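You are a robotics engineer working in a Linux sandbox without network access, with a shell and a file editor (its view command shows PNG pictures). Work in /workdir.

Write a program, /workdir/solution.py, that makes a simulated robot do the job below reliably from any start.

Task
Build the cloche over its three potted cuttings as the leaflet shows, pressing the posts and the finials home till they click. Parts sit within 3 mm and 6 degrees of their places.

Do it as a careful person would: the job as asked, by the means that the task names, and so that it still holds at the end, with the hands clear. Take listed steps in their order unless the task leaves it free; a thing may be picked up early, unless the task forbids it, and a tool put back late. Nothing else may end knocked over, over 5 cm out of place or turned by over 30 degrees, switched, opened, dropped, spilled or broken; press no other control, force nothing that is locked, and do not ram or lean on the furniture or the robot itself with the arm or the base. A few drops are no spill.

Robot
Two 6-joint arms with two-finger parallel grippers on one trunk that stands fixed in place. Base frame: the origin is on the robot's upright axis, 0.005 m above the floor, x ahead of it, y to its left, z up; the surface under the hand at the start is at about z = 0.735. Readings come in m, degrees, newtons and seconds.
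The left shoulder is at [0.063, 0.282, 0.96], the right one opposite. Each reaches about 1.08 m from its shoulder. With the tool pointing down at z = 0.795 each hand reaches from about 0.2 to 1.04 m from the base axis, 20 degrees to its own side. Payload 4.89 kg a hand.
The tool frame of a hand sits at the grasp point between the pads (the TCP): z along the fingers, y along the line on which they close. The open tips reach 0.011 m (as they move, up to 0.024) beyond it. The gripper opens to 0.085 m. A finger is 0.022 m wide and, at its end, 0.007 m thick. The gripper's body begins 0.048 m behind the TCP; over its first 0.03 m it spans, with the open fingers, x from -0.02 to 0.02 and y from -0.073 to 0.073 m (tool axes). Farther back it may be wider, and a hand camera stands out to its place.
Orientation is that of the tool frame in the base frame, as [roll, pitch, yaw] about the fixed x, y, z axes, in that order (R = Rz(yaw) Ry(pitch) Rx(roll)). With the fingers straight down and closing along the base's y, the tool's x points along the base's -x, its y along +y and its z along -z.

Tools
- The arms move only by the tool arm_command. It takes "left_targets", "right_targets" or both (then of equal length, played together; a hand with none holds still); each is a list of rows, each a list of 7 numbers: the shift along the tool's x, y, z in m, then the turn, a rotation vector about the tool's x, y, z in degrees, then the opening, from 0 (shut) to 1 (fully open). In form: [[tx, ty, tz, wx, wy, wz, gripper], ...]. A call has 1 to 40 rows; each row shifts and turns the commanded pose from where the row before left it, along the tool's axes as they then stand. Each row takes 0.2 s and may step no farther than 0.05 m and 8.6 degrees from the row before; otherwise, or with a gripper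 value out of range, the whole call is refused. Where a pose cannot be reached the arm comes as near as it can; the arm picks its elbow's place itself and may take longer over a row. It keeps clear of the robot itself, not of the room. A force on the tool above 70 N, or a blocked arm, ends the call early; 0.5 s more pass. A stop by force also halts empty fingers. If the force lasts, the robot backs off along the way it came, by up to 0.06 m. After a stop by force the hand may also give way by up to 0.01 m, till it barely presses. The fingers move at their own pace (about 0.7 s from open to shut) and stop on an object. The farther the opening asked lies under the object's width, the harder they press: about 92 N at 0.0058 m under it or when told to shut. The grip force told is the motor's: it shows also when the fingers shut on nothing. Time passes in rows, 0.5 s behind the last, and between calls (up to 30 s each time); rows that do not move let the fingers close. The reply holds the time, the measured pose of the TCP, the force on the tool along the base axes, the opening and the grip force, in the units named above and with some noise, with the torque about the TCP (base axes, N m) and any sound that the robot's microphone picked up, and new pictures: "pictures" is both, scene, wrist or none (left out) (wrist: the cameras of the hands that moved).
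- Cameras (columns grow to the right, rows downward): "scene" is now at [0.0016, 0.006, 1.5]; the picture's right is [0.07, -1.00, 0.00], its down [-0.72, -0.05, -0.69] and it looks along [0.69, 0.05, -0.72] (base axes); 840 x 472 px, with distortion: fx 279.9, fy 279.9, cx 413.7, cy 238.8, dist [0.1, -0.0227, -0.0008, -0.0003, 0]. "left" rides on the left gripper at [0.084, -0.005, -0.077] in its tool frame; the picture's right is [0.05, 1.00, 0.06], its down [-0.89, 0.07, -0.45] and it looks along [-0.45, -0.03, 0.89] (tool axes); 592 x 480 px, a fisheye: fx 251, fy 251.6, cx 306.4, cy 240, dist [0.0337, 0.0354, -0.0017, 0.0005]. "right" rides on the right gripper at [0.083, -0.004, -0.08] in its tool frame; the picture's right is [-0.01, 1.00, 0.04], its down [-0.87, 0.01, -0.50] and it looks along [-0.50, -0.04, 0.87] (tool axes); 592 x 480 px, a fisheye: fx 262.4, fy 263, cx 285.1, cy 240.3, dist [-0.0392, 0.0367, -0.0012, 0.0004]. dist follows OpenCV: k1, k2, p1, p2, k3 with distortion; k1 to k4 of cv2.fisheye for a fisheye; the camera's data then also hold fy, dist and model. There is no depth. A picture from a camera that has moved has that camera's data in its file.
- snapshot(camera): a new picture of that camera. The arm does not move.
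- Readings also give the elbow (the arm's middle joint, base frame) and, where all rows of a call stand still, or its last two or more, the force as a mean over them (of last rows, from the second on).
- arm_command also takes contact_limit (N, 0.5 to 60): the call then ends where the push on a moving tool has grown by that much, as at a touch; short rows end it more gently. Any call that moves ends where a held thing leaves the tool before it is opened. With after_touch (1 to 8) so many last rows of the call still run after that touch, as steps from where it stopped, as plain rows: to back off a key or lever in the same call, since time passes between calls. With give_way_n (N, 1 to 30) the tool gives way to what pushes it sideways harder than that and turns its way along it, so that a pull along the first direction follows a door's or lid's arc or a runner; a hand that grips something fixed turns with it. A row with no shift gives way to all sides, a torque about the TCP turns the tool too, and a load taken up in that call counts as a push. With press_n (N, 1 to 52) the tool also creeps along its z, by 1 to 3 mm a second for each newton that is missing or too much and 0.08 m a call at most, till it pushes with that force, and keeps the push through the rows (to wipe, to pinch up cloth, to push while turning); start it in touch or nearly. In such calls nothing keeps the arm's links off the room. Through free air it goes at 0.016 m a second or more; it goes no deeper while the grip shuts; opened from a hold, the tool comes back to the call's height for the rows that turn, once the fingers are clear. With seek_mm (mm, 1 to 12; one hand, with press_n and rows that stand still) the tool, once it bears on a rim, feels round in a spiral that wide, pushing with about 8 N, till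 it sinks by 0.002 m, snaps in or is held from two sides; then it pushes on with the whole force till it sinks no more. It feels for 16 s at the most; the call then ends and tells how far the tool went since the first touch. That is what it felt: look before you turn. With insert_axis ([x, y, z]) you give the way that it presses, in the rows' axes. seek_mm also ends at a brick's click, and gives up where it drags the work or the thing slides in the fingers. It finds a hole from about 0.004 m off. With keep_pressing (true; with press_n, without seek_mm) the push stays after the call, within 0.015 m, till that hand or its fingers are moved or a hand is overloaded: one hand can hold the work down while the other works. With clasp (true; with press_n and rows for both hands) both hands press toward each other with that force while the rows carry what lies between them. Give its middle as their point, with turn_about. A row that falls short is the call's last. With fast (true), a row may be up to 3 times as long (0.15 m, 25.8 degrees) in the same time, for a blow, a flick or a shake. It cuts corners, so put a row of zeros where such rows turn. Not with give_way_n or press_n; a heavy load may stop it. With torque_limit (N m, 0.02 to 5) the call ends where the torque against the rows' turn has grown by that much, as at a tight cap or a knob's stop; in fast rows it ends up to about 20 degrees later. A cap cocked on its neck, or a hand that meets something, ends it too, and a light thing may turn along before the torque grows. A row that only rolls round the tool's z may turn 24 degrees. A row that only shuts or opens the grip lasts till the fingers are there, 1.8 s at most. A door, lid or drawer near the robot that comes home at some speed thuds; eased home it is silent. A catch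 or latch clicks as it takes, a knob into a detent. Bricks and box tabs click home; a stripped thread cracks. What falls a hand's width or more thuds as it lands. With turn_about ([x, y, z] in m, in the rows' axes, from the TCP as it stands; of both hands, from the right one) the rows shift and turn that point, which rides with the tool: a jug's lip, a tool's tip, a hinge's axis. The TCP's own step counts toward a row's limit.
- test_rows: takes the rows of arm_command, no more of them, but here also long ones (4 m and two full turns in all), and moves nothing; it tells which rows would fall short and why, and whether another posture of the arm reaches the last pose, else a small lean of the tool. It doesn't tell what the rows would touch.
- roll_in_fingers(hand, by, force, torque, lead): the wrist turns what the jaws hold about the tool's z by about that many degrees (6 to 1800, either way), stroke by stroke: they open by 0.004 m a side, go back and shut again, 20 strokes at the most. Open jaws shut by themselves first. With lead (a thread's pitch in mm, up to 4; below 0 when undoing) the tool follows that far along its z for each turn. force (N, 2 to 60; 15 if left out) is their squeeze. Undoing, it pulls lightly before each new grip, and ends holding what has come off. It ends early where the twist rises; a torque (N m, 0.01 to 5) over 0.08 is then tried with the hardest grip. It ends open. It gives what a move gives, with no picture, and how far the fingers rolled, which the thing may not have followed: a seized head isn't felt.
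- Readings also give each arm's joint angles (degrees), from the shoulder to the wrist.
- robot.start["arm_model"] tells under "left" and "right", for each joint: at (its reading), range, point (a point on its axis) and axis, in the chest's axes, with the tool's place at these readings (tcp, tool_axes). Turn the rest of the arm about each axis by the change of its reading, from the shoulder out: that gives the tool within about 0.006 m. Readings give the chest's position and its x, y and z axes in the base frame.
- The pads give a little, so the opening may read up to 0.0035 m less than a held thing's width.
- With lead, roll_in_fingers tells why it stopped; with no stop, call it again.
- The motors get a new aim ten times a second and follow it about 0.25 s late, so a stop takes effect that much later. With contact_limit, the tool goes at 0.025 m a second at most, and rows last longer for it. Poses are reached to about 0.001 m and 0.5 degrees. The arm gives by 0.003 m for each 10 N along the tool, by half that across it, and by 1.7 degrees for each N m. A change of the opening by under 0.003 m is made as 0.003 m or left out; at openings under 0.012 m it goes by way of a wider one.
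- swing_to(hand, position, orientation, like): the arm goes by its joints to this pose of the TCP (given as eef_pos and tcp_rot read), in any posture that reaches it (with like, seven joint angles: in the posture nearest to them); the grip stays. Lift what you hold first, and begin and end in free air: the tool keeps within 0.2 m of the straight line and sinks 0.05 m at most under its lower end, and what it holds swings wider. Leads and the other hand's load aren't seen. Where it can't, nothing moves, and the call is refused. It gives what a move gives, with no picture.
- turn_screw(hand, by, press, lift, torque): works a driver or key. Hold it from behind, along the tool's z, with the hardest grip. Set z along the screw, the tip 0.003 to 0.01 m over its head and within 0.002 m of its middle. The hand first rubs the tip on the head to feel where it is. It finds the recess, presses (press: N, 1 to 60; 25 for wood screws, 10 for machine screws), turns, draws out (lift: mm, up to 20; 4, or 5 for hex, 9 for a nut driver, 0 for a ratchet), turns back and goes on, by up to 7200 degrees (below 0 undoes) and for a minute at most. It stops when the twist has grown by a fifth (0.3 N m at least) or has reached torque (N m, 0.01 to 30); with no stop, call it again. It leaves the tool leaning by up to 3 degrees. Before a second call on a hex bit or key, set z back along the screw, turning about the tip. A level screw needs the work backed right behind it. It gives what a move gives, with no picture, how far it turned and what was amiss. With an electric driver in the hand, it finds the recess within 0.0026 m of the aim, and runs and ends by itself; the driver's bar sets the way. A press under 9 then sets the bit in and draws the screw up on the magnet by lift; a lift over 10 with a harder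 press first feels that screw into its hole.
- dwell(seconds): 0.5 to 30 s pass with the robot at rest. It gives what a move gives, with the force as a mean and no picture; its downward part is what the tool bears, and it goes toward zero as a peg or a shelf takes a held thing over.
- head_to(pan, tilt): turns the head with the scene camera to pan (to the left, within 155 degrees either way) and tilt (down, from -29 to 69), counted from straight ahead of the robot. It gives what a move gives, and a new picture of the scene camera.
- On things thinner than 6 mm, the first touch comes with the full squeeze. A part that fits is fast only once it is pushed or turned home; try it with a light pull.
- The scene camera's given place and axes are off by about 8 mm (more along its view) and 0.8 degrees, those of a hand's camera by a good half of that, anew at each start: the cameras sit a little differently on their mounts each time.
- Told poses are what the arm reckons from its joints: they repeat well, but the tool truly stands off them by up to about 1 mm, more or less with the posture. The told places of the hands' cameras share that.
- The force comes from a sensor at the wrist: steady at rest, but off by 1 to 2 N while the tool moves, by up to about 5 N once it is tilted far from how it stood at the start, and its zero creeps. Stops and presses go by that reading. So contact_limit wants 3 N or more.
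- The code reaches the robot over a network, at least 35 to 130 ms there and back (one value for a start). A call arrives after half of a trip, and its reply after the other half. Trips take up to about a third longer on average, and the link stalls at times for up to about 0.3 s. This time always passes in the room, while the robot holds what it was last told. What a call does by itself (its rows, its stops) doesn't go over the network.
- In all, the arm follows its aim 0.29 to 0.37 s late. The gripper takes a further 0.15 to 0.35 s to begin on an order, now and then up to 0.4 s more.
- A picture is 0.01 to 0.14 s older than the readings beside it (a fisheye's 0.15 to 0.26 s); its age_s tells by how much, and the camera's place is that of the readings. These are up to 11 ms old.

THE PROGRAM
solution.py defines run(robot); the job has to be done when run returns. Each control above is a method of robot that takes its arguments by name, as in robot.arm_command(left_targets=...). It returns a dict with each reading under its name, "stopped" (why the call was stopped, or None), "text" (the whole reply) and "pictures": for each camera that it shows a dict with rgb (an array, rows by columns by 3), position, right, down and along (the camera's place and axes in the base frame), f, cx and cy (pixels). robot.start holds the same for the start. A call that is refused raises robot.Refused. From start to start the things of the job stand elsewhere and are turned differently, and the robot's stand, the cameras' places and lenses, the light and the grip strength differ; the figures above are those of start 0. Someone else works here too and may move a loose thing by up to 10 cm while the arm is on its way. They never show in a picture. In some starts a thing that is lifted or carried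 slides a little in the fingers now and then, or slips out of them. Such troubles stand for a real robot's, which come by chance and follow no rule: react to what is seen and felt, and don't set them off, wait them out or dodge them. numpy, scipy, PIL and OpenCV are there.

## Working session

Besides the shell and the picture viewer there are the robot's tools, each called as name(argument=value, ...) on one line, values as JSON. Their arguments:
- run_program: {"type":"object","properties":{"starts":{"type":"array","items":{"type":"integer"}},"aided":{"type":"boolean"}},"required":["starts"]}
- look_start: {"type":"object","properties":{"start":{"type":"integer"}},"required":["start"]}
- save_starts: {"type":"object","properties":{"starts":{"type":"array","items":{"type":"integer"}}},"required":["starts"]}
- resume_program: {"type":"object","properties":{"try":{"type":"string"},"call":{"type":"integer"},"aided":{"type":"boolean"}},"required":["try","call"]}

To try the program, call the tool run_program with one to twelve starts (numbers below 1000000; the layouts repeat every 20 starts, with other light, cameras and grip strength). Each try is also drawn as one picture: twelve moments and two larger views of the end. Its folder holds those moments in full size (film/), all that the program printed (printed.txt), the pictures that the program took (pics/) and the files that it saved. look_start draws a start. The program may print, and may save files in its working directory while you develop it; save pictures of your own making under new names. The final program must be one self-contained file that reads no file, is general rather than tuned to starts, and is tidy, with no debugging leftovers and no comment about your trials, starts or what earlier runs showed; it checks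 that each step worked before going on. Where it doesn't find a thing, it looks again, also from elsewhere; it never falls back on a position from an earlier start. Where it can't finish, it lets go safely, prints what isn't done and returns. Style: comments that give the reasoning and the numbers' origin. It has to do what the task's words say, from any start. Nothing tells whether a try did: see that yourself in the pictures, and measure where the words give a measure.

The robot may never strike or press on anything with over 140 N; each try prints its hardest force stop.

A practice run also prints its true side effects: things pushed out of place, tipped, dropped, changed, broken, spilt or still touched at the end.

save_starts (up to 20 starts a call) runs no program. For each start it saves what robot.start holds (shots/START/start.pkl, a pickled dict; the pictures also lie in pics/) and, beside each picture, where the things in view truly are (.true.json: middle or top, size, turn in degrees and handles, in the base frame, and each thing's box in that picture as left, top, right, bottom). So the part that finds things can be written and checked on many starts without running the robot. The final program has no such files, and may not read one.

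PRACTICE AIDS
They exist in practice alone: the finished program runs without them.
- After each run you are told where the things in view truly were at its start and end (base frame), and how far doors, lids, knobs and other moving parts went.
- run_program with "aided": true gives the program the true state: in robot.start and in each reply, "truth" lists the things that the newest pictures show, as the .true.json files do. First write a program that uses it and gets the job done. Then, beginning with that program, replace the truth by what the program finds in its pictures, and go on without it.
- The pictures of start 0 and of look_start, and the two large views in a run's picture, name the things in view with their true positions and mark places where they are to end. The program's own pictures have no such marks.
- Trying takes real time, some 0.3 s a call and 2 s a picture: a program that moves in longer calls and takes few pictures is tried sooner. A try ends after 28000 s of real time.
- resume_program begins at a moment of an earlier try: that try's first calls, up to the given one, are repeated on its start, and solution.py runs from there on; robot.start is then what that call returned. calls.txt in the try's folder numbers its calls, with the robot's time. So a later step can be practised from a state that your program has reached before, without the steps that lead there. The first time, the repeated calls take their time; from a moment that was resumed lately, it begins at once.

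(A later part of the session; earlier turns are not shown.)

```bash
cd /workdir && cat src/c_vision.py; cat dev/debug.py; cat dev/drop5.py; cat dev/sub.py; cat dev/sumpane.sh; cat dev/sumrun.sh
```

```text
# ---------------------------------------------------------------------------
# Seeing: the parts' edges are fitted to those in the hands' pictures
# ---------------------------------------------------------------------------

PROFILE_STEP = 0.5      # pixels between the samples across an edge
FAINT_EDGE = 0.06       # a step in colour of this share of the brightness counts half


def nudge(amounts):
    """The small move by these three shifts in mm and three turns in degrees."""
    return shift(*np.multiply(amounts[:3], MM)) @ turn(*amounts[3:])


def gripper_solids(opening):
    """What the camera sees of its own gripper, in the tool's frame and a little too large."""
    half, tip = opening / 2 / MM, tip_reach(opening) / MM
    shapes = [block(78, 100, -130, -56)]
    for s in (-1, 1):
        shapes += [block(24, 9, tip - 40, tip + 1, y=s * (half + 4.7)),
                   block(17, 11, tip - 50, tip - 4, y=s * (half + 13)),
                   block(42, 32, tip - 52, tip - 36, y=s * (half + 17))
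                   + block(42, 70, -75, -50, y=s * 42)]
    return [Solid("gripper", np.array(shape) * MM) for shape in shapes]


class View:
    """A picture from a hand's fisheye camera."""

    def __init__(self, picture, hand):
        self.hand, self.tool, self.gripper = hand, hand.pose, gripper_solids(hand.width)
        axes = np.column_stack([picture["right"], picture["down"], picture["along"]])
        self.told = make_pose(picture["position"], Rotation.from_matrix(axes).as_matrix())
        self.focal = np.array([picture["f"], picture["fy"]])
        self.centre = np.array([picture["cx"], picture["cy"]])
        self.distortion = np.r_[1, picture["dist"]][::-1]
        self.rgb = np.asarray(picture["rgb"], np.float32)

    @property
    def pose(self):
        return self.told @ nudge(self.hand.mount)

    def project(self, points):
        seen = apply(inv(self.pose), points)
        aside = norm(seen[..., :2], axis=-1, keepdims=True) + 1e-12
        angle = np.arctan2(aside, seen[..., 2:])
        spread = angle * np.polyval(self.distortion, angle ** 2)
        return self.centre + self.focal * seen[..., :2] / aside * spread

    def shows(self, points, parts=()):
        """Which of these points are in the lens's circle, behind neither the gripper nor a part."""
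        pixels = self.project(points)
        size = np.array(self.rgb.shape[1::-1])
        shown = np.all((pixels > 3) & (pixels < size - 4), 1)
        shown &= norm(pixels - size / 2, axis=1) < 0.47 * size[0]
        for pose, solids in [(self.tool, self.gripper)] + [(p.pose, p.kind.solids) for p in parts]:
            eye, local = apply(inv(pose), self.pose[:3, 3]), apply(inv(pose), points)
            for solid in solids:
                if solid.stuff != "acrylic":
                    shown[shown] = ~solid.hides(eye, local[shown])
        return shown


def ramp(value, low, high):
    return np.clip((value - low) / (high - low), 0, 1)


def sample(image, pixels):
    return cv2.remap(image, pixels.astype(np.float32), None, cv2.INTER_LINEAR,
                     borderMode=cv2.BORDER_REPLICATE)


class Outline:
    """The edges that a part should show in a view, and what the picture has across each."""

    def __init__(self, view, part, parts, reach):
        self.view = view
        points, along, left, right = part.kind.edges.transpose(1, 0, 2)
        gaze = unit(points - apply(inv(part.pose), view.pose[:3, 3]))
        facing = (left * gaze).sum(1) < 0, (right * gaze).sum(1) < 0
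        bend = (left * right).sum(1)
        # The facets of a round side meet at a flat angle; they show only against the background.
        rounded = (bend > 0.7) & (bend < 0.9999)
        keep = np.where(rounded, facing[0] ^ facing[1], facing[0] | facing[1])
        keep &= abs((along * gaze).sum(1)) < 0.985
        just_outside = points + (left + right) * 0.15 * MM
        keep[keep] = view.shows(apply(part.pose, just_outside[keep]), parts)
        self.points = apply(part.pose, points[keep])
        self.pixels = view.project(self.points)
        tangents = unit(view.project(apply(part.pose, (points + along * MM)[keep])) - self.pixels)
        self.normals = tangents[:, ::-1] * [1, -1]
        self.offsets = np.arange(-reach, reach + PROFILE_STEP / 2, PROFILE_STEP)
        self.steps = np.zeros((len(self.points), len(self.offsets)))
        if keep.any():
            across = self.pixels[:, None] + self.offsets[:, None] * self.normals[:, None]
            colours = np.mean([sample(view.rgb, across + t * tangents[:, None])
                               for t in (-1.5, -0.5, 0.5, 1.5)], 0)
            slope = ndimage.gaussian_filter1d(colours, 1.1, 1, order=1, mode="nearest")
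            # A change of hue tells a part from its shadow, so it counts double.
            slope = (2 * slope - slope.mean(2, keepdims=True)) / PROFILE_STEP
            self.steps = norm(slope, axis=2) / (colours.mean((1, 2))[:, None] + 20)

    def peaks(self):
        """The strength (0 to 1) of the picture's edges along each profile, and their places."""
        before, here, after = (np.roll(self.steps, k, 1) for k in (1, 0, -1))
        is_peak = (here > before) & (here >= after)
        is_peak[:, [0, 1, -2, -1]] = False
        between = (after - before) / np.where(is_peak, 4 * here - 2 * before - 2 * after, np.inf)
        return (is_peak * here ** 2 / (here ** 2 + FAINT_EDGE ** 2),
                self.offsets + between * PROFILE_STEP)

    def match(self, expected, within):
        """The picture's edge nearest to each expected place, and how far it can be trusted."""
        strengths, places = self.peaks()
        trust = strengths * np.exp(-0.5 * ((places.T - expected).T / within) ** 2)
        best = np.arange(len(trust)), trust.argmax(1)
        return places[best], trust[best]

    def moved(self, move):
        """By how many pixels each edge moves across itself when the part is moved so."""
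        return ((self.view.project(apply(move, self.points)) - self.pixels) * self.normals).sum(1)


def shares(slopes):
    """Weights that give a few edges across a part as much say as the many along it."""
    ways = unit(slopes)
    spread = ways.T @ ways / max(len(ways), 1) + 0.04 * np.eye(ways.shape[1])
    leverage = ((ways @ inv(spread)) * ways).sum(1)
    return leverage / (leverage.sum() + 1e-9)


def search(strengths, slopes):
    """The move within -1..1 on each axis that lays the most edges on strong ones.

    slopes tells how many pixels each edge moves for each axis. Random moves are tried
    on blurred profiles, then ever closer round the best ones on ever sharper profiles.
    """
    random = np.random.default_rng(0)
    rows, weights = np.arange(len(slopes)), shares(slopes)
    best, spread = np.zeros((1, slopes.shape[1])), 1.0
    sweep = np.sqrt((slopes ** 2).sum(1) @ weights)
    for keep in (60, 30, 10, 1):
        blur = max(0.6, sweep * spread / 14) / PROFILE_STEP
        bell = -0.5 * (np.arange(-int(3 * blur), int(3 * blur) + 1) / blur) ** 2
        field = np.exp(ndimage.grey_dilation(np.log(strengths + 1e-6), structure=bell[None]))
        tries = best[random.integers(len(best), size=2500)]
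        tries = np.vstack([best, tries + random.uniform(-spread, spread, tries.shape)]).clip(-1, 1)
        columns = np.rint(tries @ slopes.T / PROFILE_STEP + field.shape[1] // 2).astype(int)
        scores = field[rows, columns.clip(0, field.shape[1] - 1)] @ weights
        scores -= 0.02 * (tries ** 2).sum(1)    # of equally good moves, the smallest wins
        best, spread = tries[np.argsort(-scores)[:keep]], spread / 3
    return best[0]


def landmarks(part, parts):
    """What a part is known by: itself and its load, or the frame or roof that covers them."""
    load = [other for other in parts if other.carrier is part]
    covers = [other for name in COVERS for other in load if other.name == name]
    return covers[:1] or [part] + load


def outlines_of(part, views, parts, reach):
    return [Outline(view, piece, parts, reach)
            for view in views for piece in landmarks(part, parts)]


def overlap(finial, views, parts):
    """How well a finial's silhouette meets the yellow in the pictures, from 0 to 1."""
    middle, both, either = finial.middle(), 0.0, 1.0
    for view in views:
        eye = view.pose[:3, 3]
        across = np.linalg.svd([middle - eye])[2][1:]
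        points = middle + np.mgrid[-26:27, -26:27].reshape(2, -1).T @ across * MM
        points = points[view.shows(points, [part for part in parts if part is not finial])]
        if len(points):
            logs = np.log(sample(view.rgb, view.project(points)[None])[0] + 4)
            yellow = logs[:, 1] - logs[:, 2] - np.median(logs[:, 1] - logs[:, 2])
            full = np.clip(np.percentile(yellow, 93), 0.15, 0.4)    # it fills a tenth of the window
            yellow = ramp(yellow, 0.4 * full, full)
            behind = apply(inv(finial.pose), np.vstack([eye, 2 * points - eye]))
            covered = finial.kind.solids[0].hides(behind[0], behind[1:])
            both += np.minimum(yellow, covered).sum()
            either += np.maximum(yellow, covered).sum()
    return both / either


def agreement(part, views, parts):
    """How well a part suits the pictures where it is thought to be, from 0 to 1."""
    outlines = outlines_of(part, views, parts, 4)
    trust = np.concatenate([o.match(0, 0.7)[1] for o in outlines])
    slopes = np.vstack([np.column_stack([o.moved(shift(*step)) for step in MM * np.eye(3)])
                        for o in outlines])
    by_edges = trust @ shares(slopes) * len(trust) / (len(trust) + 3)
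    # The highlights on brass are sharper than its outline, so edges alone may get it reversed.
    return (by_edges + 2 * overlap(part, views, parts)) / 3 if part.name == "finial" else by_edges


def fit(part, views, parts, spans, pivot=None):
    """Moves a part so that its edges meet the pictures'; returns their agreement.

    spans: how far it may be off, as for nudge, in the frame of the pivot (by default level,
    at the part's middle and along it). parts: all that may hide it, itself included.
    """
    if pivot is None:
        pivot = shift(*part.middle()) @ turn(z=bearing(part.pose[:3, 0]))
    axes = np.diag(spans)[np.flatnonzero(spans)]
    amounts = np.zeros(len(axes))

    def move(step):
        return pivot @ nudge((amounts + step) @ axes) @ inv(pivot @ nudge(amounts @ axes))

    for reach, share in ((50, 1.0), (14, 0.25), (4, 0), (4, 0)):
        outlines = outlines_of(part, views, parts, reach)
        slopes = np.vstack([np.column_stack([o.moved(move(step)) / 0.01
                                             for step in 0.01 * np.eye(len(axes))])
                            for o in outlines])
        if len(slopes) < 8:
            return 0.0
        step = np.zeros(len(axes))
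        if share:
            every = len(slopes) // 700 + 1
            strengths = np.vstack([o.peaks()[0] for o in outlines])
            step = share * search(strengths[::every], share * slopes[::every])
        else:
            for within in (1.0, 0.7, 0.7):
                places, trust = np.hstack([o.match(o.moved(move(step)), within) for o in outlines])
                # Neighbouring samples err alike, so together they count as a dozen
                # measurements of 0.3 pixels each, against the spans as two sigmas.
                weighted = slopes.T * trust * 12 / 0.3 ** 2 / len(trust)
                step = np.linalg.solve(weighted @ slopes + 4 * np.eye(len(axes)),
                                       weighted @ places - 4 * amounts)
        part.put(move(step) @ part.pose, part.carrier)
        amounts = amounts + step
    return agreement(part, views, parts)


def calibrate(base, close_views, far_views, hands):
    """Finds the cameras' mounts and the base's pose together; returns the base's true scale.

    The close views look at the base from all round, so that an error of a mount moves it
    another way in each of them, while an error of its own pose moves it the same way.
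    The far views then tell a larger base from a nearer camera.
    """
    start, matches = base.pose, []
    for view in close_views:
        fit(base, [view], [base], (14, 14, 16, 0, 0, 4))
        outline = Outline(view, base, [base], 4)
        matches.append((outline, inv(base.pose), *outline.match(0, 1.5)))
        base.put(start)

    def set_up(x):
        for hand, mount in zip(hands, x[5:].reshape(-1, 6)):
            hand.mount = mount
        base.put(start @ nudge([*x[:3], 0, 0, x[3]]))
        return base.pose @ np.diag([*[1 + x[4] / 100] * 3, 1])

    def misses(x):
        scaled = set_up(x)
        # The mounts are off by some 4 mm and half a degree.
        return np.concatenate([(outline.moved(scaled @ back) - places) * np.sqrt(trust)
                               for outline, back, places, trust in matches]
                              + [x[5:] / np.tile([4, 4, 4, 0.5, 0.5, 0.5], len(hands))])

    x = np.zeros(5 + 6 * len(hands))
    for within in (2.0, 1.2, 0.8, 0.6, 0.6):
        x = least_squares(misses, x, loss="soft_l1", f_scale=0.4).x
        scaled, back = set_up(x), inv(base.pose)
        matches = [(outline, back, *outline.match(outline.moved(scaled @ back), within))
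                   for outline in outlines_of(base, close_views + far_views, [base], 10)]
    return 1 + x[4] / 100


import pickle, time, traceback, sys
np.set_printoptions(precision=1, suppress=True, linewidth=200)
LOG, DBG = [], open('dbg.txt', 'w')
NAMES = {'cloche base': 'base', 'potted coleus cutting': 'pot', 'short acrylic pane': 'short pane', 'long acrylic pane': 'long pane', 'cloche top frame': 'frame', 'cloche roof': 'roof', 'grooved post': 'post', 'brass finial': 'finial'}
CALLS = [0]
def dbg(*a): print('%4d' % CALLS[0], *[round(float(x), 2) if isinstance(x, (float, np.floating)) else x for x in a], file=DBG, flush=True)
def _err(part, view):
    C = [t for t in (view.truth or []) if NAMES.get(t['name']) == part.name]
    if not C: return ''
    c = part.middle(); t = min(C, key=lambda t: norm(t['centre'] - c))
    e = (t['centre'] - c) * 1e3
    if part.is_upright(): e[2] = (t['foot_top_z'][0] - part.pose[2, 3]) * 1e3
    yaw = (t['yaw'] - bearing(part.pose[:3, 0 if part.is_upright() else 2]) + 45) % 90 - 45
    return 'err %s yaw %.1f tilt %s%s' % (e, yaw, t['tilt'], ' BIG' if norm(e) > 3 else '')
def _wrap(cls, name, after):
    inner = getattr(cls, name)
    def outer(self, *a, **k):
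        DEPTH.append(name); before = a[0].pose if a and isinstance(a[0], Part) else None
        try: r = inner(self, *a, **k)
        finally: DEPTH.pop()
        after(self, r, before, *a); return r
    setattr(cls, name, outer)
DEPTH = []
def _look(self, hand):
    r = self.robot.snapshot(camera=hand.side); CALLS[0] += 1
    v = View(r['pictures'][hand.side], hand); v.truth = r.get('truth')
    LOG.append(dict(call=CALLS[0], tag=sys._getframe(1).f_code.co_name, side=hand.side, pic={k: x for k, x in r['pictures'][hand.side].items() if k != 'rgb'}, tool=hand.pose, width=hand.width, truth=v.truth, scale=self.scale, table=self.table, mounts=[h.mount for h in self.hands],
                    parts=[(q.name, q.local, None if q.carrier is None else q.carrier.side if q.carrier in self.hands else self.parts.index(q.carrier)) for q in self.parts]))
    return v
World.look = _look
_wrap(World, 'locate', lambda w, r, b, p, V: 'take_stock' in DEPTH or dbg('locate', p.name, r, agreement(p, V, w.others()), 'moved', (p.pose - b)[:2, 3] * 1e3, _err(p, V[0])))
_wrap(World, 'note_grip', lambda w, r, b, p, h: dbg('grip', p.name, h.side, h.width / MM, h.squeeze, (p.pose - b)[:3, 3] @ h.pose[:3, :3] * 1e3, turn_vector(inv(b) @ p.pose), 'posture %.2f %.0f %.0f' % h.posture(h.pose), 'lean %.0f' % angle_between(h.pose[:3, 2], -UP)))
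_wrap(World, 'note_slide', lambda w, r, b, p, v: dbg('SLIDE' if distance(b, p.pose) > 1e-5 else 'held', p.name, agreement(p, [v], w.others()), (p.pose - b)[:3, 3] * 1e3, _err(p, v)))
_wrap(World, 'shows_seated', lambda w, r, b, p, V: dbg('SET', p.name, r, agreement(p, V, w.others()), _err(p, V[0])))
_wrap(World, 'measure', lambda w, r, b, V, O: dbg('measure', r, w.scale * 100, w.table * 1e3, *[h.mount for h in w.hands]))
def _stock(w, r, b, V):
    for p in w.parts:
        near = sorted(V, key=lambda v: distance(v.tool, p.pose))[:4]
        dbg('stock', p.name, *((p.pose[:3, 3] * 1e3, agreement(p, near, w.others()), _err(p, near[0])) if p.is_found() else ['MISSING']))
_wrap(World, 'take_stock', _stock)
_read = Hand.read
def _reading(self, reply):
    _read(self, reply)
    if reply is not self.robot.start: CALLS[0] += 1
    if reply.get('heard') or reply.get('stopped') and 'as much as was asked' not in reply['stopped'].replace('by as much as','as much as'): dbg('EVENT', reply.get('heard'), reply.get('stopped'))
Hand.read = _reading
Setback.__init__ = lambda self, *a: (dbg('SETBACK', *a), Exception.__init__(self, *a))[1]
_run = run
def run(robot):
    try: _run(robot)
    except Exception: traceback.print_exc(file=sys.stdout)
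    pickle.dump(LOG, open('log.pkl', 'wb'))

# practice only: lets go of parts in mid-flight, to exercise the recovery
_rng, _which, _seen = [], {}, {}
_set_in = Builder.set_in
def _dropping(b, hand, part, holder, seat):
    w = b.world
    if not _rng: _rng.append(np.random.default_rng(int(w.base.pose[0, 3] * 1e5)))
    rng = _rng[0]
    if part.name in DROPS and holder is w.base:
        _seen[part.name] = _seen.get(part.name, 0) + 1
        if _which.setdefault(part.name, rng.integers(1, len(part.kind.seats) + 1)) == _seen[part.name]:
            row = int(rng.choice(ROWS)); shut, wide = part.kind.shut / FULL_OPENING, (part.kind.width + 0.01) / FULL_OPENING
            def play(poses, **k):
                path = [hand.aim] * (1 + max(0, -row)) + poses[:row + 4]
                rows = [np.r_[s[:3, 3], turn_vector(s), shut if i < row else wide].tolist() for i, s in enumerate(inv(a) @ c for a, c in zip(path, path[1:]))]
                hand.read(hand.robot.arm_command(**{hand.side + '_targets': rows})); hand.aim = hand.pose; hand.opening = wide * FULL_OPENING
            hand.play = play
            b.fly(hand, hand.drawn_in(shift(z=part.kind.depth + HOVER) @ w.base.pose @ seat @ inv(part.local)))
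            del hand.play
            dbg('DROP', part.name, 'row', row, part.middle() * 1e3, 'from', part.haunts[0][0][:3, 3] * 1e3)
            w.look(hand)
            raise Setback('dropped')
    return _set_in(b, hand, part, holder, seat)
Builder.set_in = _dropping
_take = World.take_stock
def _taking(w, V):
    gone = {p.name for p in w.missing()}
    if w.base.is_found() and len(gone) < 4:
        T = {tuple(np.round(t['centre'], 2)): t for v in V for t in v.truth or [] if NAMES.get(t['name']) in gone}
        for t in T.values(): dbg('FALLEN', t['name'], np.array(t['centre']) * 1e3, 'z', (np.array(t['foot_top_z']) - w.table) * 1e3, 'tilt', t['tilt'])
    _take(w, V)
World.take_stock = _taking
def sub(p,*pairs):
    s=open(p).read()
    for a,b in pairs:
        assert s.count(a)==1,(p,a,s.count(a)); s=s.replace(a,b)
    open(p,'w').write(s)
def between(p,a,b):
    s=open(p).read(); return s[s.index(a):s.index(b)]
for d in /workdir/runs/$1_start${2:-*}; do echo "== $d"; awk '/DROP/{f=1} f' $d/dbg.txt | grep -v "stock \(base\|post\|frame\|roof\|pot\|finial\|pane stand\)" | grep -v "as much as was asked" | grep -v "stock.*pane.*tilt [0-5]$" | grep -v "  bear\|locate base\|dragged\|SETBACK dropped\|thud\|FALLEN.*tilt [0-5]$\|\(held\|locate\).*tilt 0$\|grip.*lean [01]$\|touch.* -\?0\.\|STAND" | cut -c1-125 | head -${3:-30}; done
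#!/bin/bash
for d in /workdir/runs/$1_start*; do echo "== $d $(tail -1 $d/calls.txt | cut -c1-40)"; grep -E "TOP|DRAW|DROP|FALLEN|stand cost post|SETBACK|SLIDE|BIG|MISSING|OFFSET|STAND|SET .* False|locate .* False|EVENT" $d/dbg.txt | grep -v "EVENT snap None" | grep -v "as much as was asked" | grep -v "stock .*BIG" | cut -c1-130; echo "wiggles: $(grep -c wiggle $d/dbg.txt) bears: $(grep -c bear $d/dbg.txt) snaps: $(grep -c 'EVENT snap' $d/dbg.txt)"; tail -1 $d/printed.txt; done
```

```bash
cd /workdir && cat src/a_motion.py src/b_model.py | head -c 29500
```

```text
"""Builds the cloche over its three potted cuttings, in the order of the leaflet.

The hands' cameras map the table. The base, seen from all round, gives the table's height,
the kit's scale and the errors of the cameras' mounts. Then each part is looked at closely,
gripped, lowered into its seat by feel, pressed till it clicks if it is a post or a finial,
and looked at again. After any setback the hands are freed and the table is mapped anew.
"""

import cv2
import numpy as np
from numpy.linalg import inv, norm
from scipy import ndimage
from scipy.optimize import least_squares
from scipy.spatial import ConvexHull
from scipy.spatial.transform import Rotation

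MM = 0.001
UP = np.array([0.0, 0.0, 1.0])


class Setback(Exception):
    """A step did not work out, but may be tried again."""


class GiveUp(Exception):
    """The job cannot be carried on."""


# ---------------------------------------------------------------------------
# Poses: 4 x 4 matrices, in metres and degrees
# ---------------------------------------------------------------------------

def unit(v):
    return v / (norm(v, axis=-1, keepdims=True) + 1e-12)


def make_pose(place=(0, 0, 0), axes=np.eye(3)):
    pose = np.eye(4)
    pose[:3, :3], pose[:3, 3] = axes, place
    return pose


def shift(x=0.0, y=0.0, z=0.0):
    return make_pose((x, y, z))


def turn(x=0.0, y=0.0, z=0.0):
    """The turn with this rotation vector."""
    return make_pose(axes=cv2.Rodrigues(np.radians([x, y, z]))[0])


def swivel(point, yaw):
    """The turn about the upright through this point."""
    return shift(*point) @ turn(z=yaw) @ shift(*-point)


def turn_vector(pose):
    return Rotation.from_matrix(pose[:3, :3]).as_rotvec(degrees=True)


def apply(pose, points):
    return np.asarray(points) @ pose[:3, :3].T + pose[:3, 3]


def bearing(v):
    return np.degrees(np.arctan2(v[1], v[0]))


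def angle_between(a, b):
    return np.degrees(np.arctan2(norm(np.cross(a, b)), np.dot(a, b)))


def distance(a, b):
    return norm(a[:3, 3] - b[:3, 3])


def turn_between(a, b):
    return norm(turn_vector(inv(a) @ b))


FINGERS_DOWN = turn(y=180)


def tool_axes(yaw=0.0, lean=0.0):
    """Fingers down and the camera behind them; a lean points the fingers ahead."""
    return turn(z=yaw) @ turn(y=-lean) @ FINGERS_DOWN


# ---------------------------------------------------------------------------
# The arms
# ---------------------------------------------------------------------------

FULL_OPENING = 0.085
MAX_STRETCH = 0.803     # shoulder to wrist; the links add up to 0.817, the arm stops 10 mm short
MAX_ROLL = 170          # the last joint's range is 175 degrees either way
ROW_STEP, ROW_TURN, MAX_ROWS = 0.045, 8.2, 40      # just inside the limits of arm_command
GIVE_ALONG, GIVE_ACROSS = 0.3 * MM, 0.15 * MM      # how far the arm gives for each newton
TOUCH = 4.0             # N; the force reading is off by up to 2 N while the tool moves


def tip_reach(opening):
    """How far the fingertips stand beyond the TCP: 24 mm shut, 11 mm open, on an arc."""
    return 0.024 - 0.013 * (opening / FULL_OPENING) ** 2.8


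class Hand:
    """One arm with its gripper: its readings, what it can reach, and its moves."""

    def __init__(self, robot, side):
        self.robot, self.side = robot, side
        self.sign = 1 if side == "left" else -1
        model = robot.start["arm_model"][side]
        self.shoulder = np.add(robot.start["chest position"], model["point"][0])
        self.mount = np.zeros(6)        # correction of the camera's told place, see View
        self.sounds = []
        self.read(robot.start)
        self.aim = self.pose            # the commanded pose, from which the rows step on
        self.opening = min(self.width, FULL_OPENING)

    def read(self, reply):
        axes = Rotation.from_euler("xyz", reply[self.side + "_tcp_rot"], degrees=True)
        self.pose = make_pose(reply[self.side + "_eef_pos"], axes.as_matrix())
        self.width = reply[self.side + "_width"]
        self.squeeze = reply[self.side + "_grip_force"]
        self.force = np.array(reply.get(self.side + "_mean force",
                                        reply[self.side + "_wrist_force"]))
        self.torque = np.array(reply[self.side + "_torque"])
        if reply.get("heard"):
            self.sounds.append(str(reply["heard"]))

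    def wrist(self, place, along):
        """The wrist's two joint centres and two axes, for a TCP and a finger direction.

        From arm_model: the last two axes cross 0.242 m behind the TCP and 0.134 m
        beside the arm's plane, and the axis before them lies 0.1 m farther back.
        """
        outer = place - 0.242 * along
        out = outer - self.shoulder
        swing = np.arctan2(out[1], out[0]) + self.sign * np.arcsin(min(1, 0.134 / norm(out[:2])))
        across = np.array([-np.sin(swing), np.cos(swing), 0.0])
        link = unit(np.cross(along, across))
        return outer, outer - 0.1 * link, across, link

    def posture(self, pose):
        """The arm's stretch, the wrist's sideways bend and its roll at this pose."""
        _, inner, across, link = self.wrist(pose[:3, 3], pose[:3, 2])
        roll = bearing([-pose[:3, 0] @ link, pose[:3, 1] @ link])
        return norm(inner - self.shoulder), angle_between(pose[:3, 2], across) - 90, roll

    def drawn_in(self, pose, stretch=MAX_STRETCH):
        """This pose, moved level towards the shoulder till it is within reach."""
        for _ in range(4):
            excess = self.posture(pose)[0] - stretch
            if excess <= 0:
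                break
            pose = shift(*(excess * unit(self.shoulder[:2] - pose[:2, 3]))) @ pose
        return pose

    def spheres(self, pose, opening):
        """Centres and radii of balls that fill the fingers, the body, the camera and the wrist."""
        half, tip = opening / 2, tip_reach(opening)
        balls = [(0, 0, z, 0.04) for z in np.arange(-0.125, -0.25, -0.03)]
        balls += [(0, 0, -0.07, 0.025), (-0.04, 0, -0.1, 0.024),
                  (0.05, 0, -0.115, 0.015), (0.086, -0.003, -0.097, 0.022)]
        for s in (-1, 1):
            for x in (-0.0065, 0.0065):
                balls += [(x, s * (half + 0.004), tip - 0.004, 0.005),
                          (x, s * (half + 0.008), tip - 0.014, 0.007),
                          (x, s * (half + 0.008), tip - 0.028, 0.007),
                          (1.5 * x, s * (half + 0.008), tip - 0.046, 0.01),
                          (1.5 * x, s * (half + 0.025), tip - 0.05, 0.01),
                          (1.5 * x, s * (half * 0.6 + 0.04), tip - 0.072, 0.012),
                          (1.5 * x, s * (half * 0.2 + 0.056), tip - 0.094, 0.012)]
        balls = np.array(balls)
        outer, inner, across, _ = self.wrist(pose[:3, 3], pose[:3, 2])
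        links = [outer, (outer + inner) / 2] + [inner + self.sign * d * across
                                                for d in (0, 0.065, 0.13)]
        return (np.vstack([apply(pose, balls[:, :3]), links]),
                np.r_[balls[:, 3], np.full(len(links), 0.06)])

    def line(self, start, end, step):
        """Poses along a straight line; the wrist rolls the way that keeps it within its range."""
        rolls = self.posture(start)[2], self.posture(end)[2]
        count = max(1, int(np.ceil(distance(start, end) / step)))
        while True:
            poses = [start]
            for t in np.arange(1, count) / count:
                mixed = (1 - t) * start + t * end
                place, along = mixed[:3, 3], unit(mixed[:3, 2])
                link = self.wrist(place, along)[3]
                axes = np.column_stack([-link, np.cross(link, along), along])
                poses.append(make_pose(place, axes) @ turn(z=(1 - t) * rolls[0] + t * rolls[1]))
            poses.append(end)
            worst = max(turn_between(a, b) for a, b in zip(poses, poses[1:]))
            if worst <= ROW_TURN:
                return poses[1:]
            count = max(count + 1, int(count * worst / ROW_TURN))

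    def play(self, poses, **options):
        """Runs through these poses, a row each; returns why it was stopped, or None."""
        for first in range(0, len(poses), MAX_ROWS):
            path = [self.aim] + poses[first:first + MAX_ROWS]
            steps = [inv(a) @ b for a, b in zip(path, path[1:])]
            rows = [np.r_[s[:3, 3], turn_vector(s), self.opening / FULL_OPENING].tolist()
                    for s in steps]
            reply = self.robot.arm_command(**{self.side + "_targets": rows}, **options)
            self.read(reply)
            if reply["stopped"]:
                self.aim = self.stopping_place(path)
                return reply["stopped"]
            self.aim = path[-1]
        return None

    def stopping_place(self, path):
        """After a stop the commanded pose lies on the path, as far along as the tool got."""
        places = [a @ turn(*(t * turn_vector(inv(a) @ b))) + shift(*(t * (b - a)[:3, 3])) - shift()
                  for a, b in zip(path, path[1:])
                  for t in [np.clip((self.pose - a)[:3, 3] @ (b - a)[:3, 3]
                                    / (distance(a, b) ** 2 + 1e-12), 0, 1)]]
        nearest = min(places, key=lambda place: distance(place, self.pose))
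        return nearest if self.is_at(nearest) else self.pose

    def is_at(self, pose):
        """Whether the tool is at this pose, but for the play of the joints."""
        return distance(pose, self.pose) < 2 * MM and turn_between(pose, self.pose) < 1

    def move(self, *corners, step=ROW_STEP, rest=0, **options):
        """Straight moves through these poses, with a still row at each corner to keep it sharp."""
        poses = [self.aim]
        for corner in corners:
            poses += self.line(poses[-1], corner, step) + [corner]
        return self.play(poses[1:-1] + [poses[-1]] * rest, **options)

    def settle(self, pose, points, within):
        """Brings these points of the tool's frame to within so much of their level places.

        Each joint sticks a little short of its aim or beyond it, by chance, and ignores
        small corrections. So the tool backs off and comes anew till it happens to be close.
        """
        self.move(pose)
        for attempt in range(12):
            miss = norm((apply(self.pose, points) - apply(pose, points))[:, :2], axis=1).max()
            if miss < within * (1 + attempt / 12):
                break
            # A miss that keeps coming back is no chance, so a share of each one is corrected.
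            error = inv(self.aim) @ self.pose
            self.aim = self.aim @ shift(*(0.3 * error[:3, 3])) @ turn(*(0.3 * turn_vector(error)))
            side = (-1) ** attempt
            away = shift(0, side * 2.5 * MM, 4 * MM) @ pose @ turn(0.6 * side, 0.6, side)
            self.play([away, away, pose])

    def sink(self, depth, step, limit=TOUCH):
        """Goes down by this much or till the tool touches something; tells whether it did."""
        return self.move(shift(z=-depth) @ self.aim, step=step, contact_limit=limit) is not None

    def tare(self):
        """Takes the sensor's zero, in free air and with whatever the hand holds."""
        self.play([self.aim] * 3)
        self.zero = self.force, self.torque

    def push(self):
        return self.force - self.zero[0]

    def twist(self, point):
        """The torque on the tool about the upright through this point."""
        return (self.torque - self.zero[1] + np.cross(self.pose[:3, 3] - point, self.push()))[2]

    def relax(self):
        """Takes the load off the arm by aiming where the tool is."""
        self.move(make_pose(self.pose[:3, 3], self.aim[:3, :3]), step=8 * MM)

    def grips(self, width):
        """Whether the fingers press on something this wide; the pads give by up to 1 mm."""
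        return self.squeeze > 3 and abs(self.width - width) < 2.5 * MM

    def set_opening(self, opening):
        self.opening = float(np.clip(opening, 0, FULL_OPENING))
        self.play([self.aim])


# ---------------------------------------------------------------------------
# The kit. Sizes are in mm, measured on the parts; all of them share one scale.
# A part's origin is the middle of its foot, its x runs along it and its z up.
# ---------------------------------------------------------------------------

CORNERS, SIDES = [(1, 1), (-1, 1), (-1, -1), (1, -1)], [(1, 0), (0, 1), (-1, 0), (0, -1)]
BASE_LENGTH, BASE_WIDTH, BASE_TOP = 202.0, 144.9, 24.7
SOCKET_X, SOCKET_Y = 85.9, 57.3
SOCKETS = [(a * SOCKET_X, b * SOCKET_Y) for a, b in CORNERS]
WELL_PITCH, WELL_FLOOR, POT_RIM = 49.4, 7.5, 46.2
POST_WIDTH, TENON, POST_SHOULDER, POST_LENGTH = 19.0, 15.2, 119.7, 131.5
PANE_LENGTHS, PANE_THICKNESS, PANE_HEIGHT = {"short pane": 104.8, "long pane": 162.1}, 4.1, 103.1
FRAME_BAR, FRAME_HEIGHT, ROOF_LIP = 20.8, 13.4, 6.2
FRAME_FOOT, ROOF_FOOT = 129.9, 136.5    # over the table, once they are seated
RIDGE_TOP, RIDGE_PIN_X, RIDGE_PIN = 58.1, 76.3, 9.5
FINIAL_RADIUS, FINIAL_LENGTH = 7.65, 29.7
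POST_PITCH, POST_FLOOR = 47.7, 6.9      # in their stand
PANE_PITCH, PANE_FLOOR, PANE_STAND_TOP = 34.4, 7.8, 28.2
ROW = np.arange(4) - 1.5                # a stand's places, in pitches
COVERS = ("roof", "frame")              # the parts that hide all under them, from the top


def block(length, width, low, high, x=0.0, y=0.0):
    return [(x + a * length / 2, y + b * width / 2, z) for a, b in CORNERS for z in (low, high)]


def ring(radius, z, x=0.0, y=0.0, sides=20):
    return [(x + radius * np.cos(a), y + radius * np.sin(a), z)
            for a in np.arange(sides) * 2 * np.pi / sides]


class Solid:
    """A convex piece of a part."""

    def __init__(self, stuff, corners):
        self.stuff, self.corners = stuff, corners
        self.hull = ConvexHull(corners)
        self.planes = np.unique(self.hull.equations.round(7), axis=0)
        self.middle = (corners.max(0) + corners.min(0)) / 2
        self.half = (corners.max(0) - corners.min(0)) / 2

    def distance(self, points):
        """A close lower bound of the distance to these points; below 0 inside."""
        to_faces = (points @ self.planes[:, :3].T + self.planes[:, 3]).max(-1)
        to_box = norm(np.maximum(abs(points - self.middle) - self.half, 0), axis=-1)
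        return np.where(to_box > 0, np.maximum(to_faces, to_box), to_faces)

    def hides(self, eye, points):
        """Which of these points lie behind the solid."""
        near = self.planes[:, :3] @ eye + self.planes[:, 3]
        far = points @ self.planes[:, :3].T + self.planes[:, 3]
        crossing = near / (near - far + 1e-15)
        entry = np.where(near > far, crossing, 0).max(1, initial=0)
        return entry < np.where(near > far, 1, crossing).min(1, initial=1)

    def edges(self):
        """The ends of each edge, and the normals of the two faces that meet in it."""
        normals = self.hull.equations[:, :3]
        for face, neighbours in enumerate(self.hull.neighbors):
            for across, other in enumerate(neighbours):
                if other > face and normals[face] @ normals[other] < 0.9999:
                    ends = self.corners[np.delete(self.hull.simplices[face], across)]
                    yield ends[0], ends[1], normals[face], normals[other]


def edge_samples(solids, markings):
    """Points along a part's edges, each with the edge's direction and its faces' normals."""
    edges = [edge for solid in solids if solid.stuff not in ("leaf", "glass")
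             for edge in solid.edges() if norm(edge[1] - edge[0]) > 0.5 * MM]
    edges += [(a, b, *[UP if a[2] else -UP] * 2)
              for line in markings for a, b in zip(line, np.roll(line, -1, 0))]
    samples = []
    for a, b, left, right in edges:
        # Short edges tell as much about a pose as long ones, so they are sampled more densely.
        count = max(1, round(0.6 * (norm(b - a) / MM) ** 0.7))
        samples += [(a + (b - a) * (i + 1) / (count + 1), unit(b - a), left, right)
                    for i in range(count)]
    samples = np.array(samples)
    points, _, left, right = samples.transpose(1, 0, 2)
    covered = [solid.distance(points + (one - other / 2) * 0.2 * MM) < 0
               for solid in solids for one, other in ((left, right), (right, left))]
    return samples[~np.any(covered, 0)]


def kit_solids():
    """Each part as convex pieces. Leaves and the roof's glass hide things but have no edges."""
    ribs = [block(6.7, 6.7, TENON, POST_SHOULDER, a * 6.05, b * 6.05) for a, b in CORNERS]
    post = ribs + [block(7.6, 7.6, TENON, POST_SHOULDER), block(10.9, 10.9, 0, TENON),
                   ring(2.9, POST_SHOULDER, sides=10) + ring(2.9, 128.2, sides=10)
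                   + ring(1.3, POST_LENGTH, sides=10)]
    frame = [bar for s in (-1, 1) for bar in (
        block(2 * SOCKET_X + FRAME_BAR, FRAME_BAR, 0, FRAME_HEIGHT, y=s * SOCKET_Y),
        block(FRAME_BAR, 2 * SOCKET_Y + FRAME_BAR, 0, FRAME_HEIGHT, x=s * SOCKET_X))]
    rafters = [block(3.4, 0.1, 9.7, 12.7, x, s * 59) + block(3.4, 0.1, 48.5, 51.5, x, s * 8)
               for x in (-86.2, -29.8, 29.8, 86.2) for s in (-1, 1)]
    roof = rafters + [block(179, 121.7, ROOF_LIP, 12.8), block(179, 17.1, 49.3, RIDGE_TOP),
                      block(64, 11, RIDGE_TOP, 76.5)]
    pins = [ring(2.5, RIDGE_TOP, x, sides=10) + ring(2.5, RIDGE_TOP + RIDGE_PIN, x, sides=10)
            for x in (-RIDGE_PIN_X, RIDGE_PIN_X)]
    return {
        "base": {"paint": [block(BASE_LENGTH, BASE_WIDTH, 0, BASE_TOP)]},
        "pot": {"clay": [ring(13.7, 0) + ring(18.4, 32.5), ring(20.2, 32.5) + ring(20.2, POT_RIM)],
                "leaf": [(ring(17, POT_RIM) + ring(19, 70) + ring(12, 85))[::2]]},
        "post": {"steel": post},
        **{name: {"acrylic": [block(length, PANE_THICKNESS, 0, PANE_HEIGHT)]}
           for name, length in PANE_LENGTHS.items()},
        "frame": {"paint": frame},
        "roof": {"paint": roof, "steel": pins,
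                 "glass": [block(168, 116, 7, 8) + block(168, 15, 46, 47)]},
        "finial": {"brass": [ring(7.3, 0) + ring(7.3, 18.5) + ring(0.8, FINIAL_LENGTH)]},
        "post stand": {"wood": [block(200, 46, 0, 21.5)]},
        "pane stand": {"wood": [block(95, 4 * PANE_PITCH, 0, PANE_STAND_TOP)]},
    }


def kit_markings():
    """The rims of the holes in the parts' tops and feet."""
    return {"base": [block(12.5, 12.5, BASE_TOP, BASE_TOP, x, y)[::2] for x, y in SOCKETS]
            + [ring(17.1, BASE_TOP, i * WELL_PITCH) for i in (-1, 0, 1)],
            "pot": [ring(18.3, POT_RIM)],
            "frame": [ring(3.9, FRAME_HEIGHT, x, y, sides=10) for x, y in SOCKETS],
            "finial": [ring(3.6, 0, sides=14)],
            "pane stand": [block(95, 5.7, PANE_STAND_TOP, 0, y=y)[::2] for y in ROW * PANE_PITCH]}


NOWHERE = shift(z=-10)      # where a part is put that has not been found
BITE = 0.018                # how far the fingers reach over a fallen pane's edge
PINCH = shift(z=tip_reach(0) - BITE / 2)    # the middle of that, on the tool


def grips_at(height, beyond, leans, y=0.0):
    """Grips from above on a point that lies this far beyond the TCP, with these leans."""
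    return [shift(0, y * MM, height * MM) @ tool_axes(0, lean) @ shift(z=-beyond * MM)
            for lean in leans]


class Kind:
    """What the parts of one name have in common.

    turns: in how many ways round it looks the same. width: where it is gripped.
    room: by how much more the fingers open. squeeze: by how much less they shut.
    grips: poses of the tool on it. seats: its poses on the base.
    holds: how near to its foot the pads may come when it lies, the best first.
    lift: how far it rises before it is free. depth: how far it sinks into its seat.
    feet: the points that have to find their way in. play: by how much they may miss.
    """

    def __init__(self, name, scale, turns=2, width=0, room=18, squeeze=None, grips=(),
                 seats=(), holds=(), lift=10, depth=0, feet=((0, 0, 0),), play=0.4, clicks=False):
        def scaled(pose):
            return make_pose(pose[:3, 3] * scale, pose[:3, :3])

        size = scale * MM
        self.name, self.clicks, self.holds = name, clicks, np.multiply(holds, size)
        self.solids = [Solid(stuff, np.array(corners) * size)
                       for stuff, pieces in kit_solids()[name].items() for corners in pieces]
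        self.edges = edge_samples(self.solids, [np.array(line) * size
                                                for line in kit_markings().get(name, [])])
        self.corners = np.vstack([solid.corners for solid in self.solids])
        self.turns = [turn(z=360 * i / turns) for i in range(turns)]
        self.width, self.opening = width * size, width * size + room * MM
        self.shut = 0.0 if squeeze is None else self.width - squeeze * MM
        self.grips = [way @ scaled(grip) for way in self.turns for grip in grips]
        self.seats = [shift(x * size, y * size, z * size) @ turn(z=yaw) for x, y, z, yaw in seats]
        self.lift, self.depth, self.play = lift * size, depth * size, play * MM
        self.feet, self.height = np.array(feet) * size, self.corners[:, 2].max()
        self.lying = shift(-self.height / 2, 0, self.width / 2) @ turn(y=90)    # its top towards x

    def tumbled(self, x=0, y=0):
        """This turn, about the part's middle."""
        return shift(z=self.height / 2) @ turn(x, y) @ shift(z=-self.height / 2)

    def lying_grips(self, leans, anywhere=False):
        """Grips on the lying part, with the hand leaning over its top (below 0: over its foot).

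        The lower corner of the 22 mm wide pads is 2 mm off the table.
        """
        grips = []
        for start in self.holds if anywhere else self.holds[:1]:
            for lean in leans:
                along, rise, _ = 0.011 * abs(turn(z=lean)[:3, 0])
                tips = shift(self.width / 2 - 2 * MM - rise, 0, start + along + 6 * MM * (lean < 0))
                grips += [tips @ turn(y=-90) @ tool_axes(0, -lean) @ shift(z=-tip_reach(0))
                          @ turn(z=yaw) for yaw in (0, 180)]
        return grips

    def edge_grips(self):
        """Grips on a pane's sides and corners. Where it lies low, the fingers come aslant to it."""
        half = self.solids[0].half - BITE / 2
        return [shift(a * half[0], 0, self.height / 2 + b * half[2])
                @ tool_axes(0, lean - bearing([b, a])) @ turn(z=yaw) @ turn(x=slant) @ inv(PINCH)
                for a, b in CORNERS + SIDES for lean in (-30, 0, 30)
                for yaw in (0, 180) for slant in range(-45, 46, 15)]

    def squared(self, grip):
        """What becomes of a grip as the pads turn a pane to lie flat between them."""
        if self.name not in PANE_LENGTHS:
            return grip
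        return grip @ PINCH @ turn(x=np.degrees(np.arctan(grip[1, 2] / grip[1, 1]))) @ inv(PINCH)


def make_kit(scale):
    pane = dict(width=4.15, grips=grips_at(PANE_HEIGHT - 12, 10, (0, 8, 16)), lift=26,
                depth=FRAME_FOOT - BASE_TOP, play=0.35)
    handling = {
        # 4 mm of squeeze are some 30 N, on the pot's rim alone; with under 2 mm the jaws hunt.
        "pot": dict(turns=24, width=40.2, room=16.5, squeeze=4, depth=BASE_TOP - WELL_FLOOR,
                    grips=grips_at(39, 11, range(0, 61, 10)), holds=[22], play=1.0,
                    seats=[(i * WELL_PITCH, 0, WELL_FLOOR, 0) for i in (-1, 0, 1)]),
        "post": dict(turns=4, width=19, room=14, grips=grips_at(100, 11, (0, 10, 20)), lift=20,
                     seats=[(x, y, BASE_TOP - TENON, 0) for x, y in SOCKETS], depth=TENON,
                     holds=[81, 91, 71, 51, 31, 16], play=0.5, clicks=True),
        "short pane": dict(pane, seats=[(s * SOCKET_X, 0, BASE_TOP, 90) for s in (-1, 1)],
                           feet=[(s * 52, 0, 0) for s in (-1, 1)]),
        "long pane": dict(pane, seats=[(0, s * SOCKET_Y, BASE_TOP, 0) for s in (-1, 1)],
                          feet=[(s * 81, 0, 0) for s in (-1, 1)]),
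        "frame": dict(width=20.9, grips=grips_at(2, 24, (0,), y=SOCKET_Y), play=0.7,
                      seats=[(0, 0, FRAME_FOOT, 0)], depth=POST_LENGTH - POST_SHOULDER,
                      feet=[(x, y, 0) for x, y in SOCKETS]),
        "roof": dict(width=11.4, grips=grips_at(69, 17, (0, 10, 20)) + grips_at(72, 17, (30, 40)),
                     seats=[(0, 0, ROOF_FOOT, 0)], depth=ROOF_LIP,
                     feet=[(s * 74, 0, 0) for s in (-1, 1)]),
        "finial": dict(turns=24, width=2 * FINIAL_RADIUS, room=14, grips=grips_at(4, 24, (0,)),
                       seats=[(s * RIDGE_PIN_X, 0, ROOF_FOOT + RIDGE_TOP, 0) for s in (-1, 1)],
                       holds=[2], depth=RIDGE_PIN, clicks=True),
    }
    return {name: Kind(name, scale, **handling.get(name, {})) for name in kit_solids()}


class Part:
    """One thing. Its pose is kept relative to what carries it: a hand, a stand or the base."""

    def __init__(self, kind, local, carrier=None):
        self.kind, self.name = kind, kind.name
        self.local, self.carrier = local, carrier
        self.haunts = []    # (pose, carrier): where it may be if it is lost from the hand
        self.is_laid_handy = False

    @property
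    def pose(self):
        return self.local if self.carrier is None else self.carrier.pose @ self.local

    def put(self, pose, carrier=None):
        self.carrier = carrier
        self.local = pose if carrier is None else inv(carrier.pose) @ pose

    def is_found(self):
        return self.pose[2, 3] > 0

    def is_astray(self):
        """Whether it may rest at any height and tilt; a finial is too small to tell that."""
        return bool(self.haunts) and self.name != "finial"

    def is_fallen_pane(self):
        return self.name in PANE_LENGTHS and self.carrier is None

    def is_upright(self):
        return self.pose[2, 2] > 0.7 and not self.is_fallen_pane()

    def grips(self):
        """The grips by which it can be set upright."""
        if self.is_fallen_pane():
            return [grip for grip in self.kind.edge_grips() if self.way_off(grip)[2] > 0.5]
        return self.kind.grips if self.is_upright() else self.kind.lying_grips((30, 45, 60))

    def way_off(self, grip):
        """The direction from which the fingers come to this grip, and in which it is lifted."""
        if self.is_fallen_pane():
            return -(self.pose @ grip)[:3, 2]
        return self.pose[:3, 2] if self.is_upright() else UP

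    def shifting_grips(self):
        """The grips by which it can be put elsewhere as it stands or lies, even from a corner."""
        kind = self.kind
        if not self.is_upright():
            return kind.lying_grips(range(-45, 31, 15), anywhere=True) or self.grips()
        # At 40 degrees the pads' lower corner dips by 7 mm.
        leaning = grips_at(10, 24, (20, 40)) if self.name == "finial" else []
        return kind.grips + [way @ grip for way in kind.turns for grip in leaning]

    def middle(self):
        return apply(self.pose, UP * self.kind.height / 2)

    def corners(self):
        return apply(self.pose, self.kind.corners)

    def outline(self):
        return apply(self.pose, self.kind.edges[:, 0])

    def clearance(self, centres, radii):
        """The least gap between this part and some balls."""
        points = apply(inv(self.pose), centres)
        return min((solid.distance(points) - radii).min() for solid in self.kind.solids)
```

```bash
cd /workdir && cat dev/rl.py dev/panes.py dev/t_astray.py dev/t_stock2.py; ls runs | tail -40; df -h /workdir | tail -1; du -sh runs
```

```text
import pickle, glob, time, types, sys
from PIL import Image
exec(open('/tmp/all.py').read()); dbg=lambda *a:None
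np.set_printoptions(precision=2, suppress=True, linewidth=200)
_s=open('/workdir/dev/vis.py').read(); exec(_s[_s.index('NAMES ='):_s.index('RUNS=')]+_s[_s.index('def overlay'):_s.index('def loadcal')])
class Run:
    def __init__(s,d):
        s.d=d if '/' in d else '/workdir/runs/'+d; s.L=pickle.load(open(s.d+'/log.pkl','rb')); s.P=sorted(glob.glob(s.d+'/pics/*.png'),key=lambda f:int(f.split('/')[-1].split('_')[0]))[3:]; s.kits={}
    def index(s,call): return next(i for i,l in enumerate(s.L) if l['call']>=call)
    def get(s,i,state=None):
        l=s.L[i]; m=s.L[i if state is None else state]
        H=[type('H',(),dict(side=k,mount=x,pose=l['tool'],width=l['width']))() for k,x in zip(('left','right'),m['mounts'])]
        w=World.__new__(World); w.hands=H; w.table=m['table']; w.scale=m['scale']
        if w.scale not in s.kits: s.kits[w.scale]=make_kit(w.scale)
        w.kit=s.kits[w.scale]; w.parts=[Part(w.kit[n],p) for n,p,c in m['parts']]; w.base=w.parts[0]; w.pane_stand=w.parts[2]
        for p,(_,_,c) in zip(w.parts,m['parts']): p.carrier=None if c is None else H[c=='right'] if isinstance(c,str) else w.parts[c]
        v=View(dict(l['pic'],rgb=np.array(Image.open(s.P[i]).convert('RGB'))),H[l['side']=='right']); v.truth=l['truth']; v.tag=l['tag']; v.call=l['call']
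        return w,v
def nearest(w,v,name=None): return min((p for p in w.parts if p.kind.seats and name in(None,p.name)),key=lambda p:norm((p.middle()-v.tool[:3,3])[:2]))
def builder(r,call):
    st=pickle.load(open('/workdir/shots/0/start.pkl','rb')); b=Builder(types.SimpleNamespace(start=st))
    w0=r.get(21)[0]; w0.mark_out(); w=r.get(r.index(call))[0]; w.borders,w.far_edge=w0.borders,w0.far_edge; w.hands=b.hands; b.world=w
    return b,w
exec(open('/workdir/dev/rl.py').read())
CASES=[('201',248),('202',239),('203',236),('205',218),('208',254),('208',285),('209',314),('213',249),('206',230),('205',270),('206',294)]
def case(s,call,run='036'):
    r=Run(f'{run}_start{s}'); i=r.index(call+1)+1; w,_=r.get(i+7); V=[r.get(j)[1] for j in range(i,i+8)]
    w0=r.get(21)[0]; w0.mark_out(); w.borders,w.far_edge=w0.borders,w0.far_edge
    wp=r.get(i-1)[0]; k=next(k for k,p in enumerate(wp.parts) if p.carrier in wp.hands); p=w.parts[k]
    wq=r.get(i-3)[0]; q=wq.parts[k]; p.haunts=[(q.pose,None if q.carrier is None else w.parts[wq.parts.index(q.carrier)])]
    T=[t for v in V for t in v.truth if NAMES.get(t['name'])==p.name and all(norm(o.middle()-t['centre'])>.008 for o in w.others(p) if o.name==p.name)]
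    return w,V,p,T[0] if T else None
_get=Run.get
def _g(s,i,state=None):
    for l in s.L: l['parts']=[(n0,p,c) for (n,p,c),(n0,_,_) in zip(l['parts'],s.L[0]['parts'])]
    return _get(s,i,state)
Run.get=_g
exec(open('/workdir/dev/panes.py').read())
import re
C=[]
for f in sorted(glob.glob('/workdir/runs/02[45]_*/dbg.txt')+glob.glob('/workdir/runs/037_*/dbg.txt')):
    for l in open(f):
        m=re.match(r' *(\d+) DROP (\w+)',l)
        if m: C.append((f.split('/')[3][:3],f.split('/')[3][9:],int(m[1])))
for run,s,c in C[int(sys.argv[1])::2]:
    try: w,V,p,t=case(s,c,run)
    except Exception as e: print(run,s,c,'skip',repr(e)[:40]); continue
    if p.is_found() or t is None or any(v.tag!='view_from' for v in V): print(run,s,c,'skip'); continue
    t0=time.time(); w.seek(p,Plan(V,w.table,w.scale)); near=sorted(V,key=lambda v:distance(v.tool,p.pose))[:4]
    print(run,s,c,p.name,*(('%.2f'%agreement(p,near,w.others()),(p.middle()-t['centre'])*1e3,round(angle_between(p.pose[:3,2],UP))) if p.is_found() else ['NOT FOUND',t['centre']]),t['tilt'],'%.0fs'%(time.time()-t0),flush=True)
exec(open('/workdir/dev/panes.py').read())
for d in sys.argv[2:][int(sys.argv[1])::2]:
    r=Run(d); V=[r.get(i,21)[1] for i in range(8)]; w=r.get(21)[0]; b=w.base.pose; w.unpack(w.scale); w.base.put(b); t0=time.time(); w.take_stock(V); T=sum((v.truth for v in V),[]); o=[]; worst=0
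    for p in w.parts:
        C=[t for t in T if NAMES.get(t['name'])==p.name]
        if C: worst=max(worst,min(norm(t['centre']-p.middle()) for t in C)*1e3)
    ag=lambda p:agreement(p,sorted(V,key=lambda v:distance(v.tool,p.pose))[:4],w.others())
    c=np.unique([t['centre'] for t in T if 'pane' in t['name']],axis=0).mean(0)
    print(d[-12:],'worst %.0f'%worst,'stand',apply(inv(w.pane_stand.pose),c)[:2]*1e3,'%.2f'%ag(w.pane_stand),'panes',np.array([ag(p) for p in w.parts if p.name in PANE_LENGTHS]),[p.name for p in w.parts if p.haunts],'%.0fs'%(time.time()-t0),flush=True)
036_start203
036_start205
036_start206
036_start208
036_start209
036_start211
036_start213
037_start220
037_start221
037_start222
037_start225
037_start226
037_start227
037_start231
037_start232
038_start240
038_start242
038_start243
038_start247
038_start254
039_start201
039_start202
039_start203
039_start205
039_start206
039_start208
039_start213
039_start216
040_start202
040_start203
040_start205
040_start208
040_start210
040_start216
041_start240
041_start242
041_start243
041_start247
041_start251
041_start254
/dev/vda        252G  9.2G   72G  12% /
7.6G	runs
```

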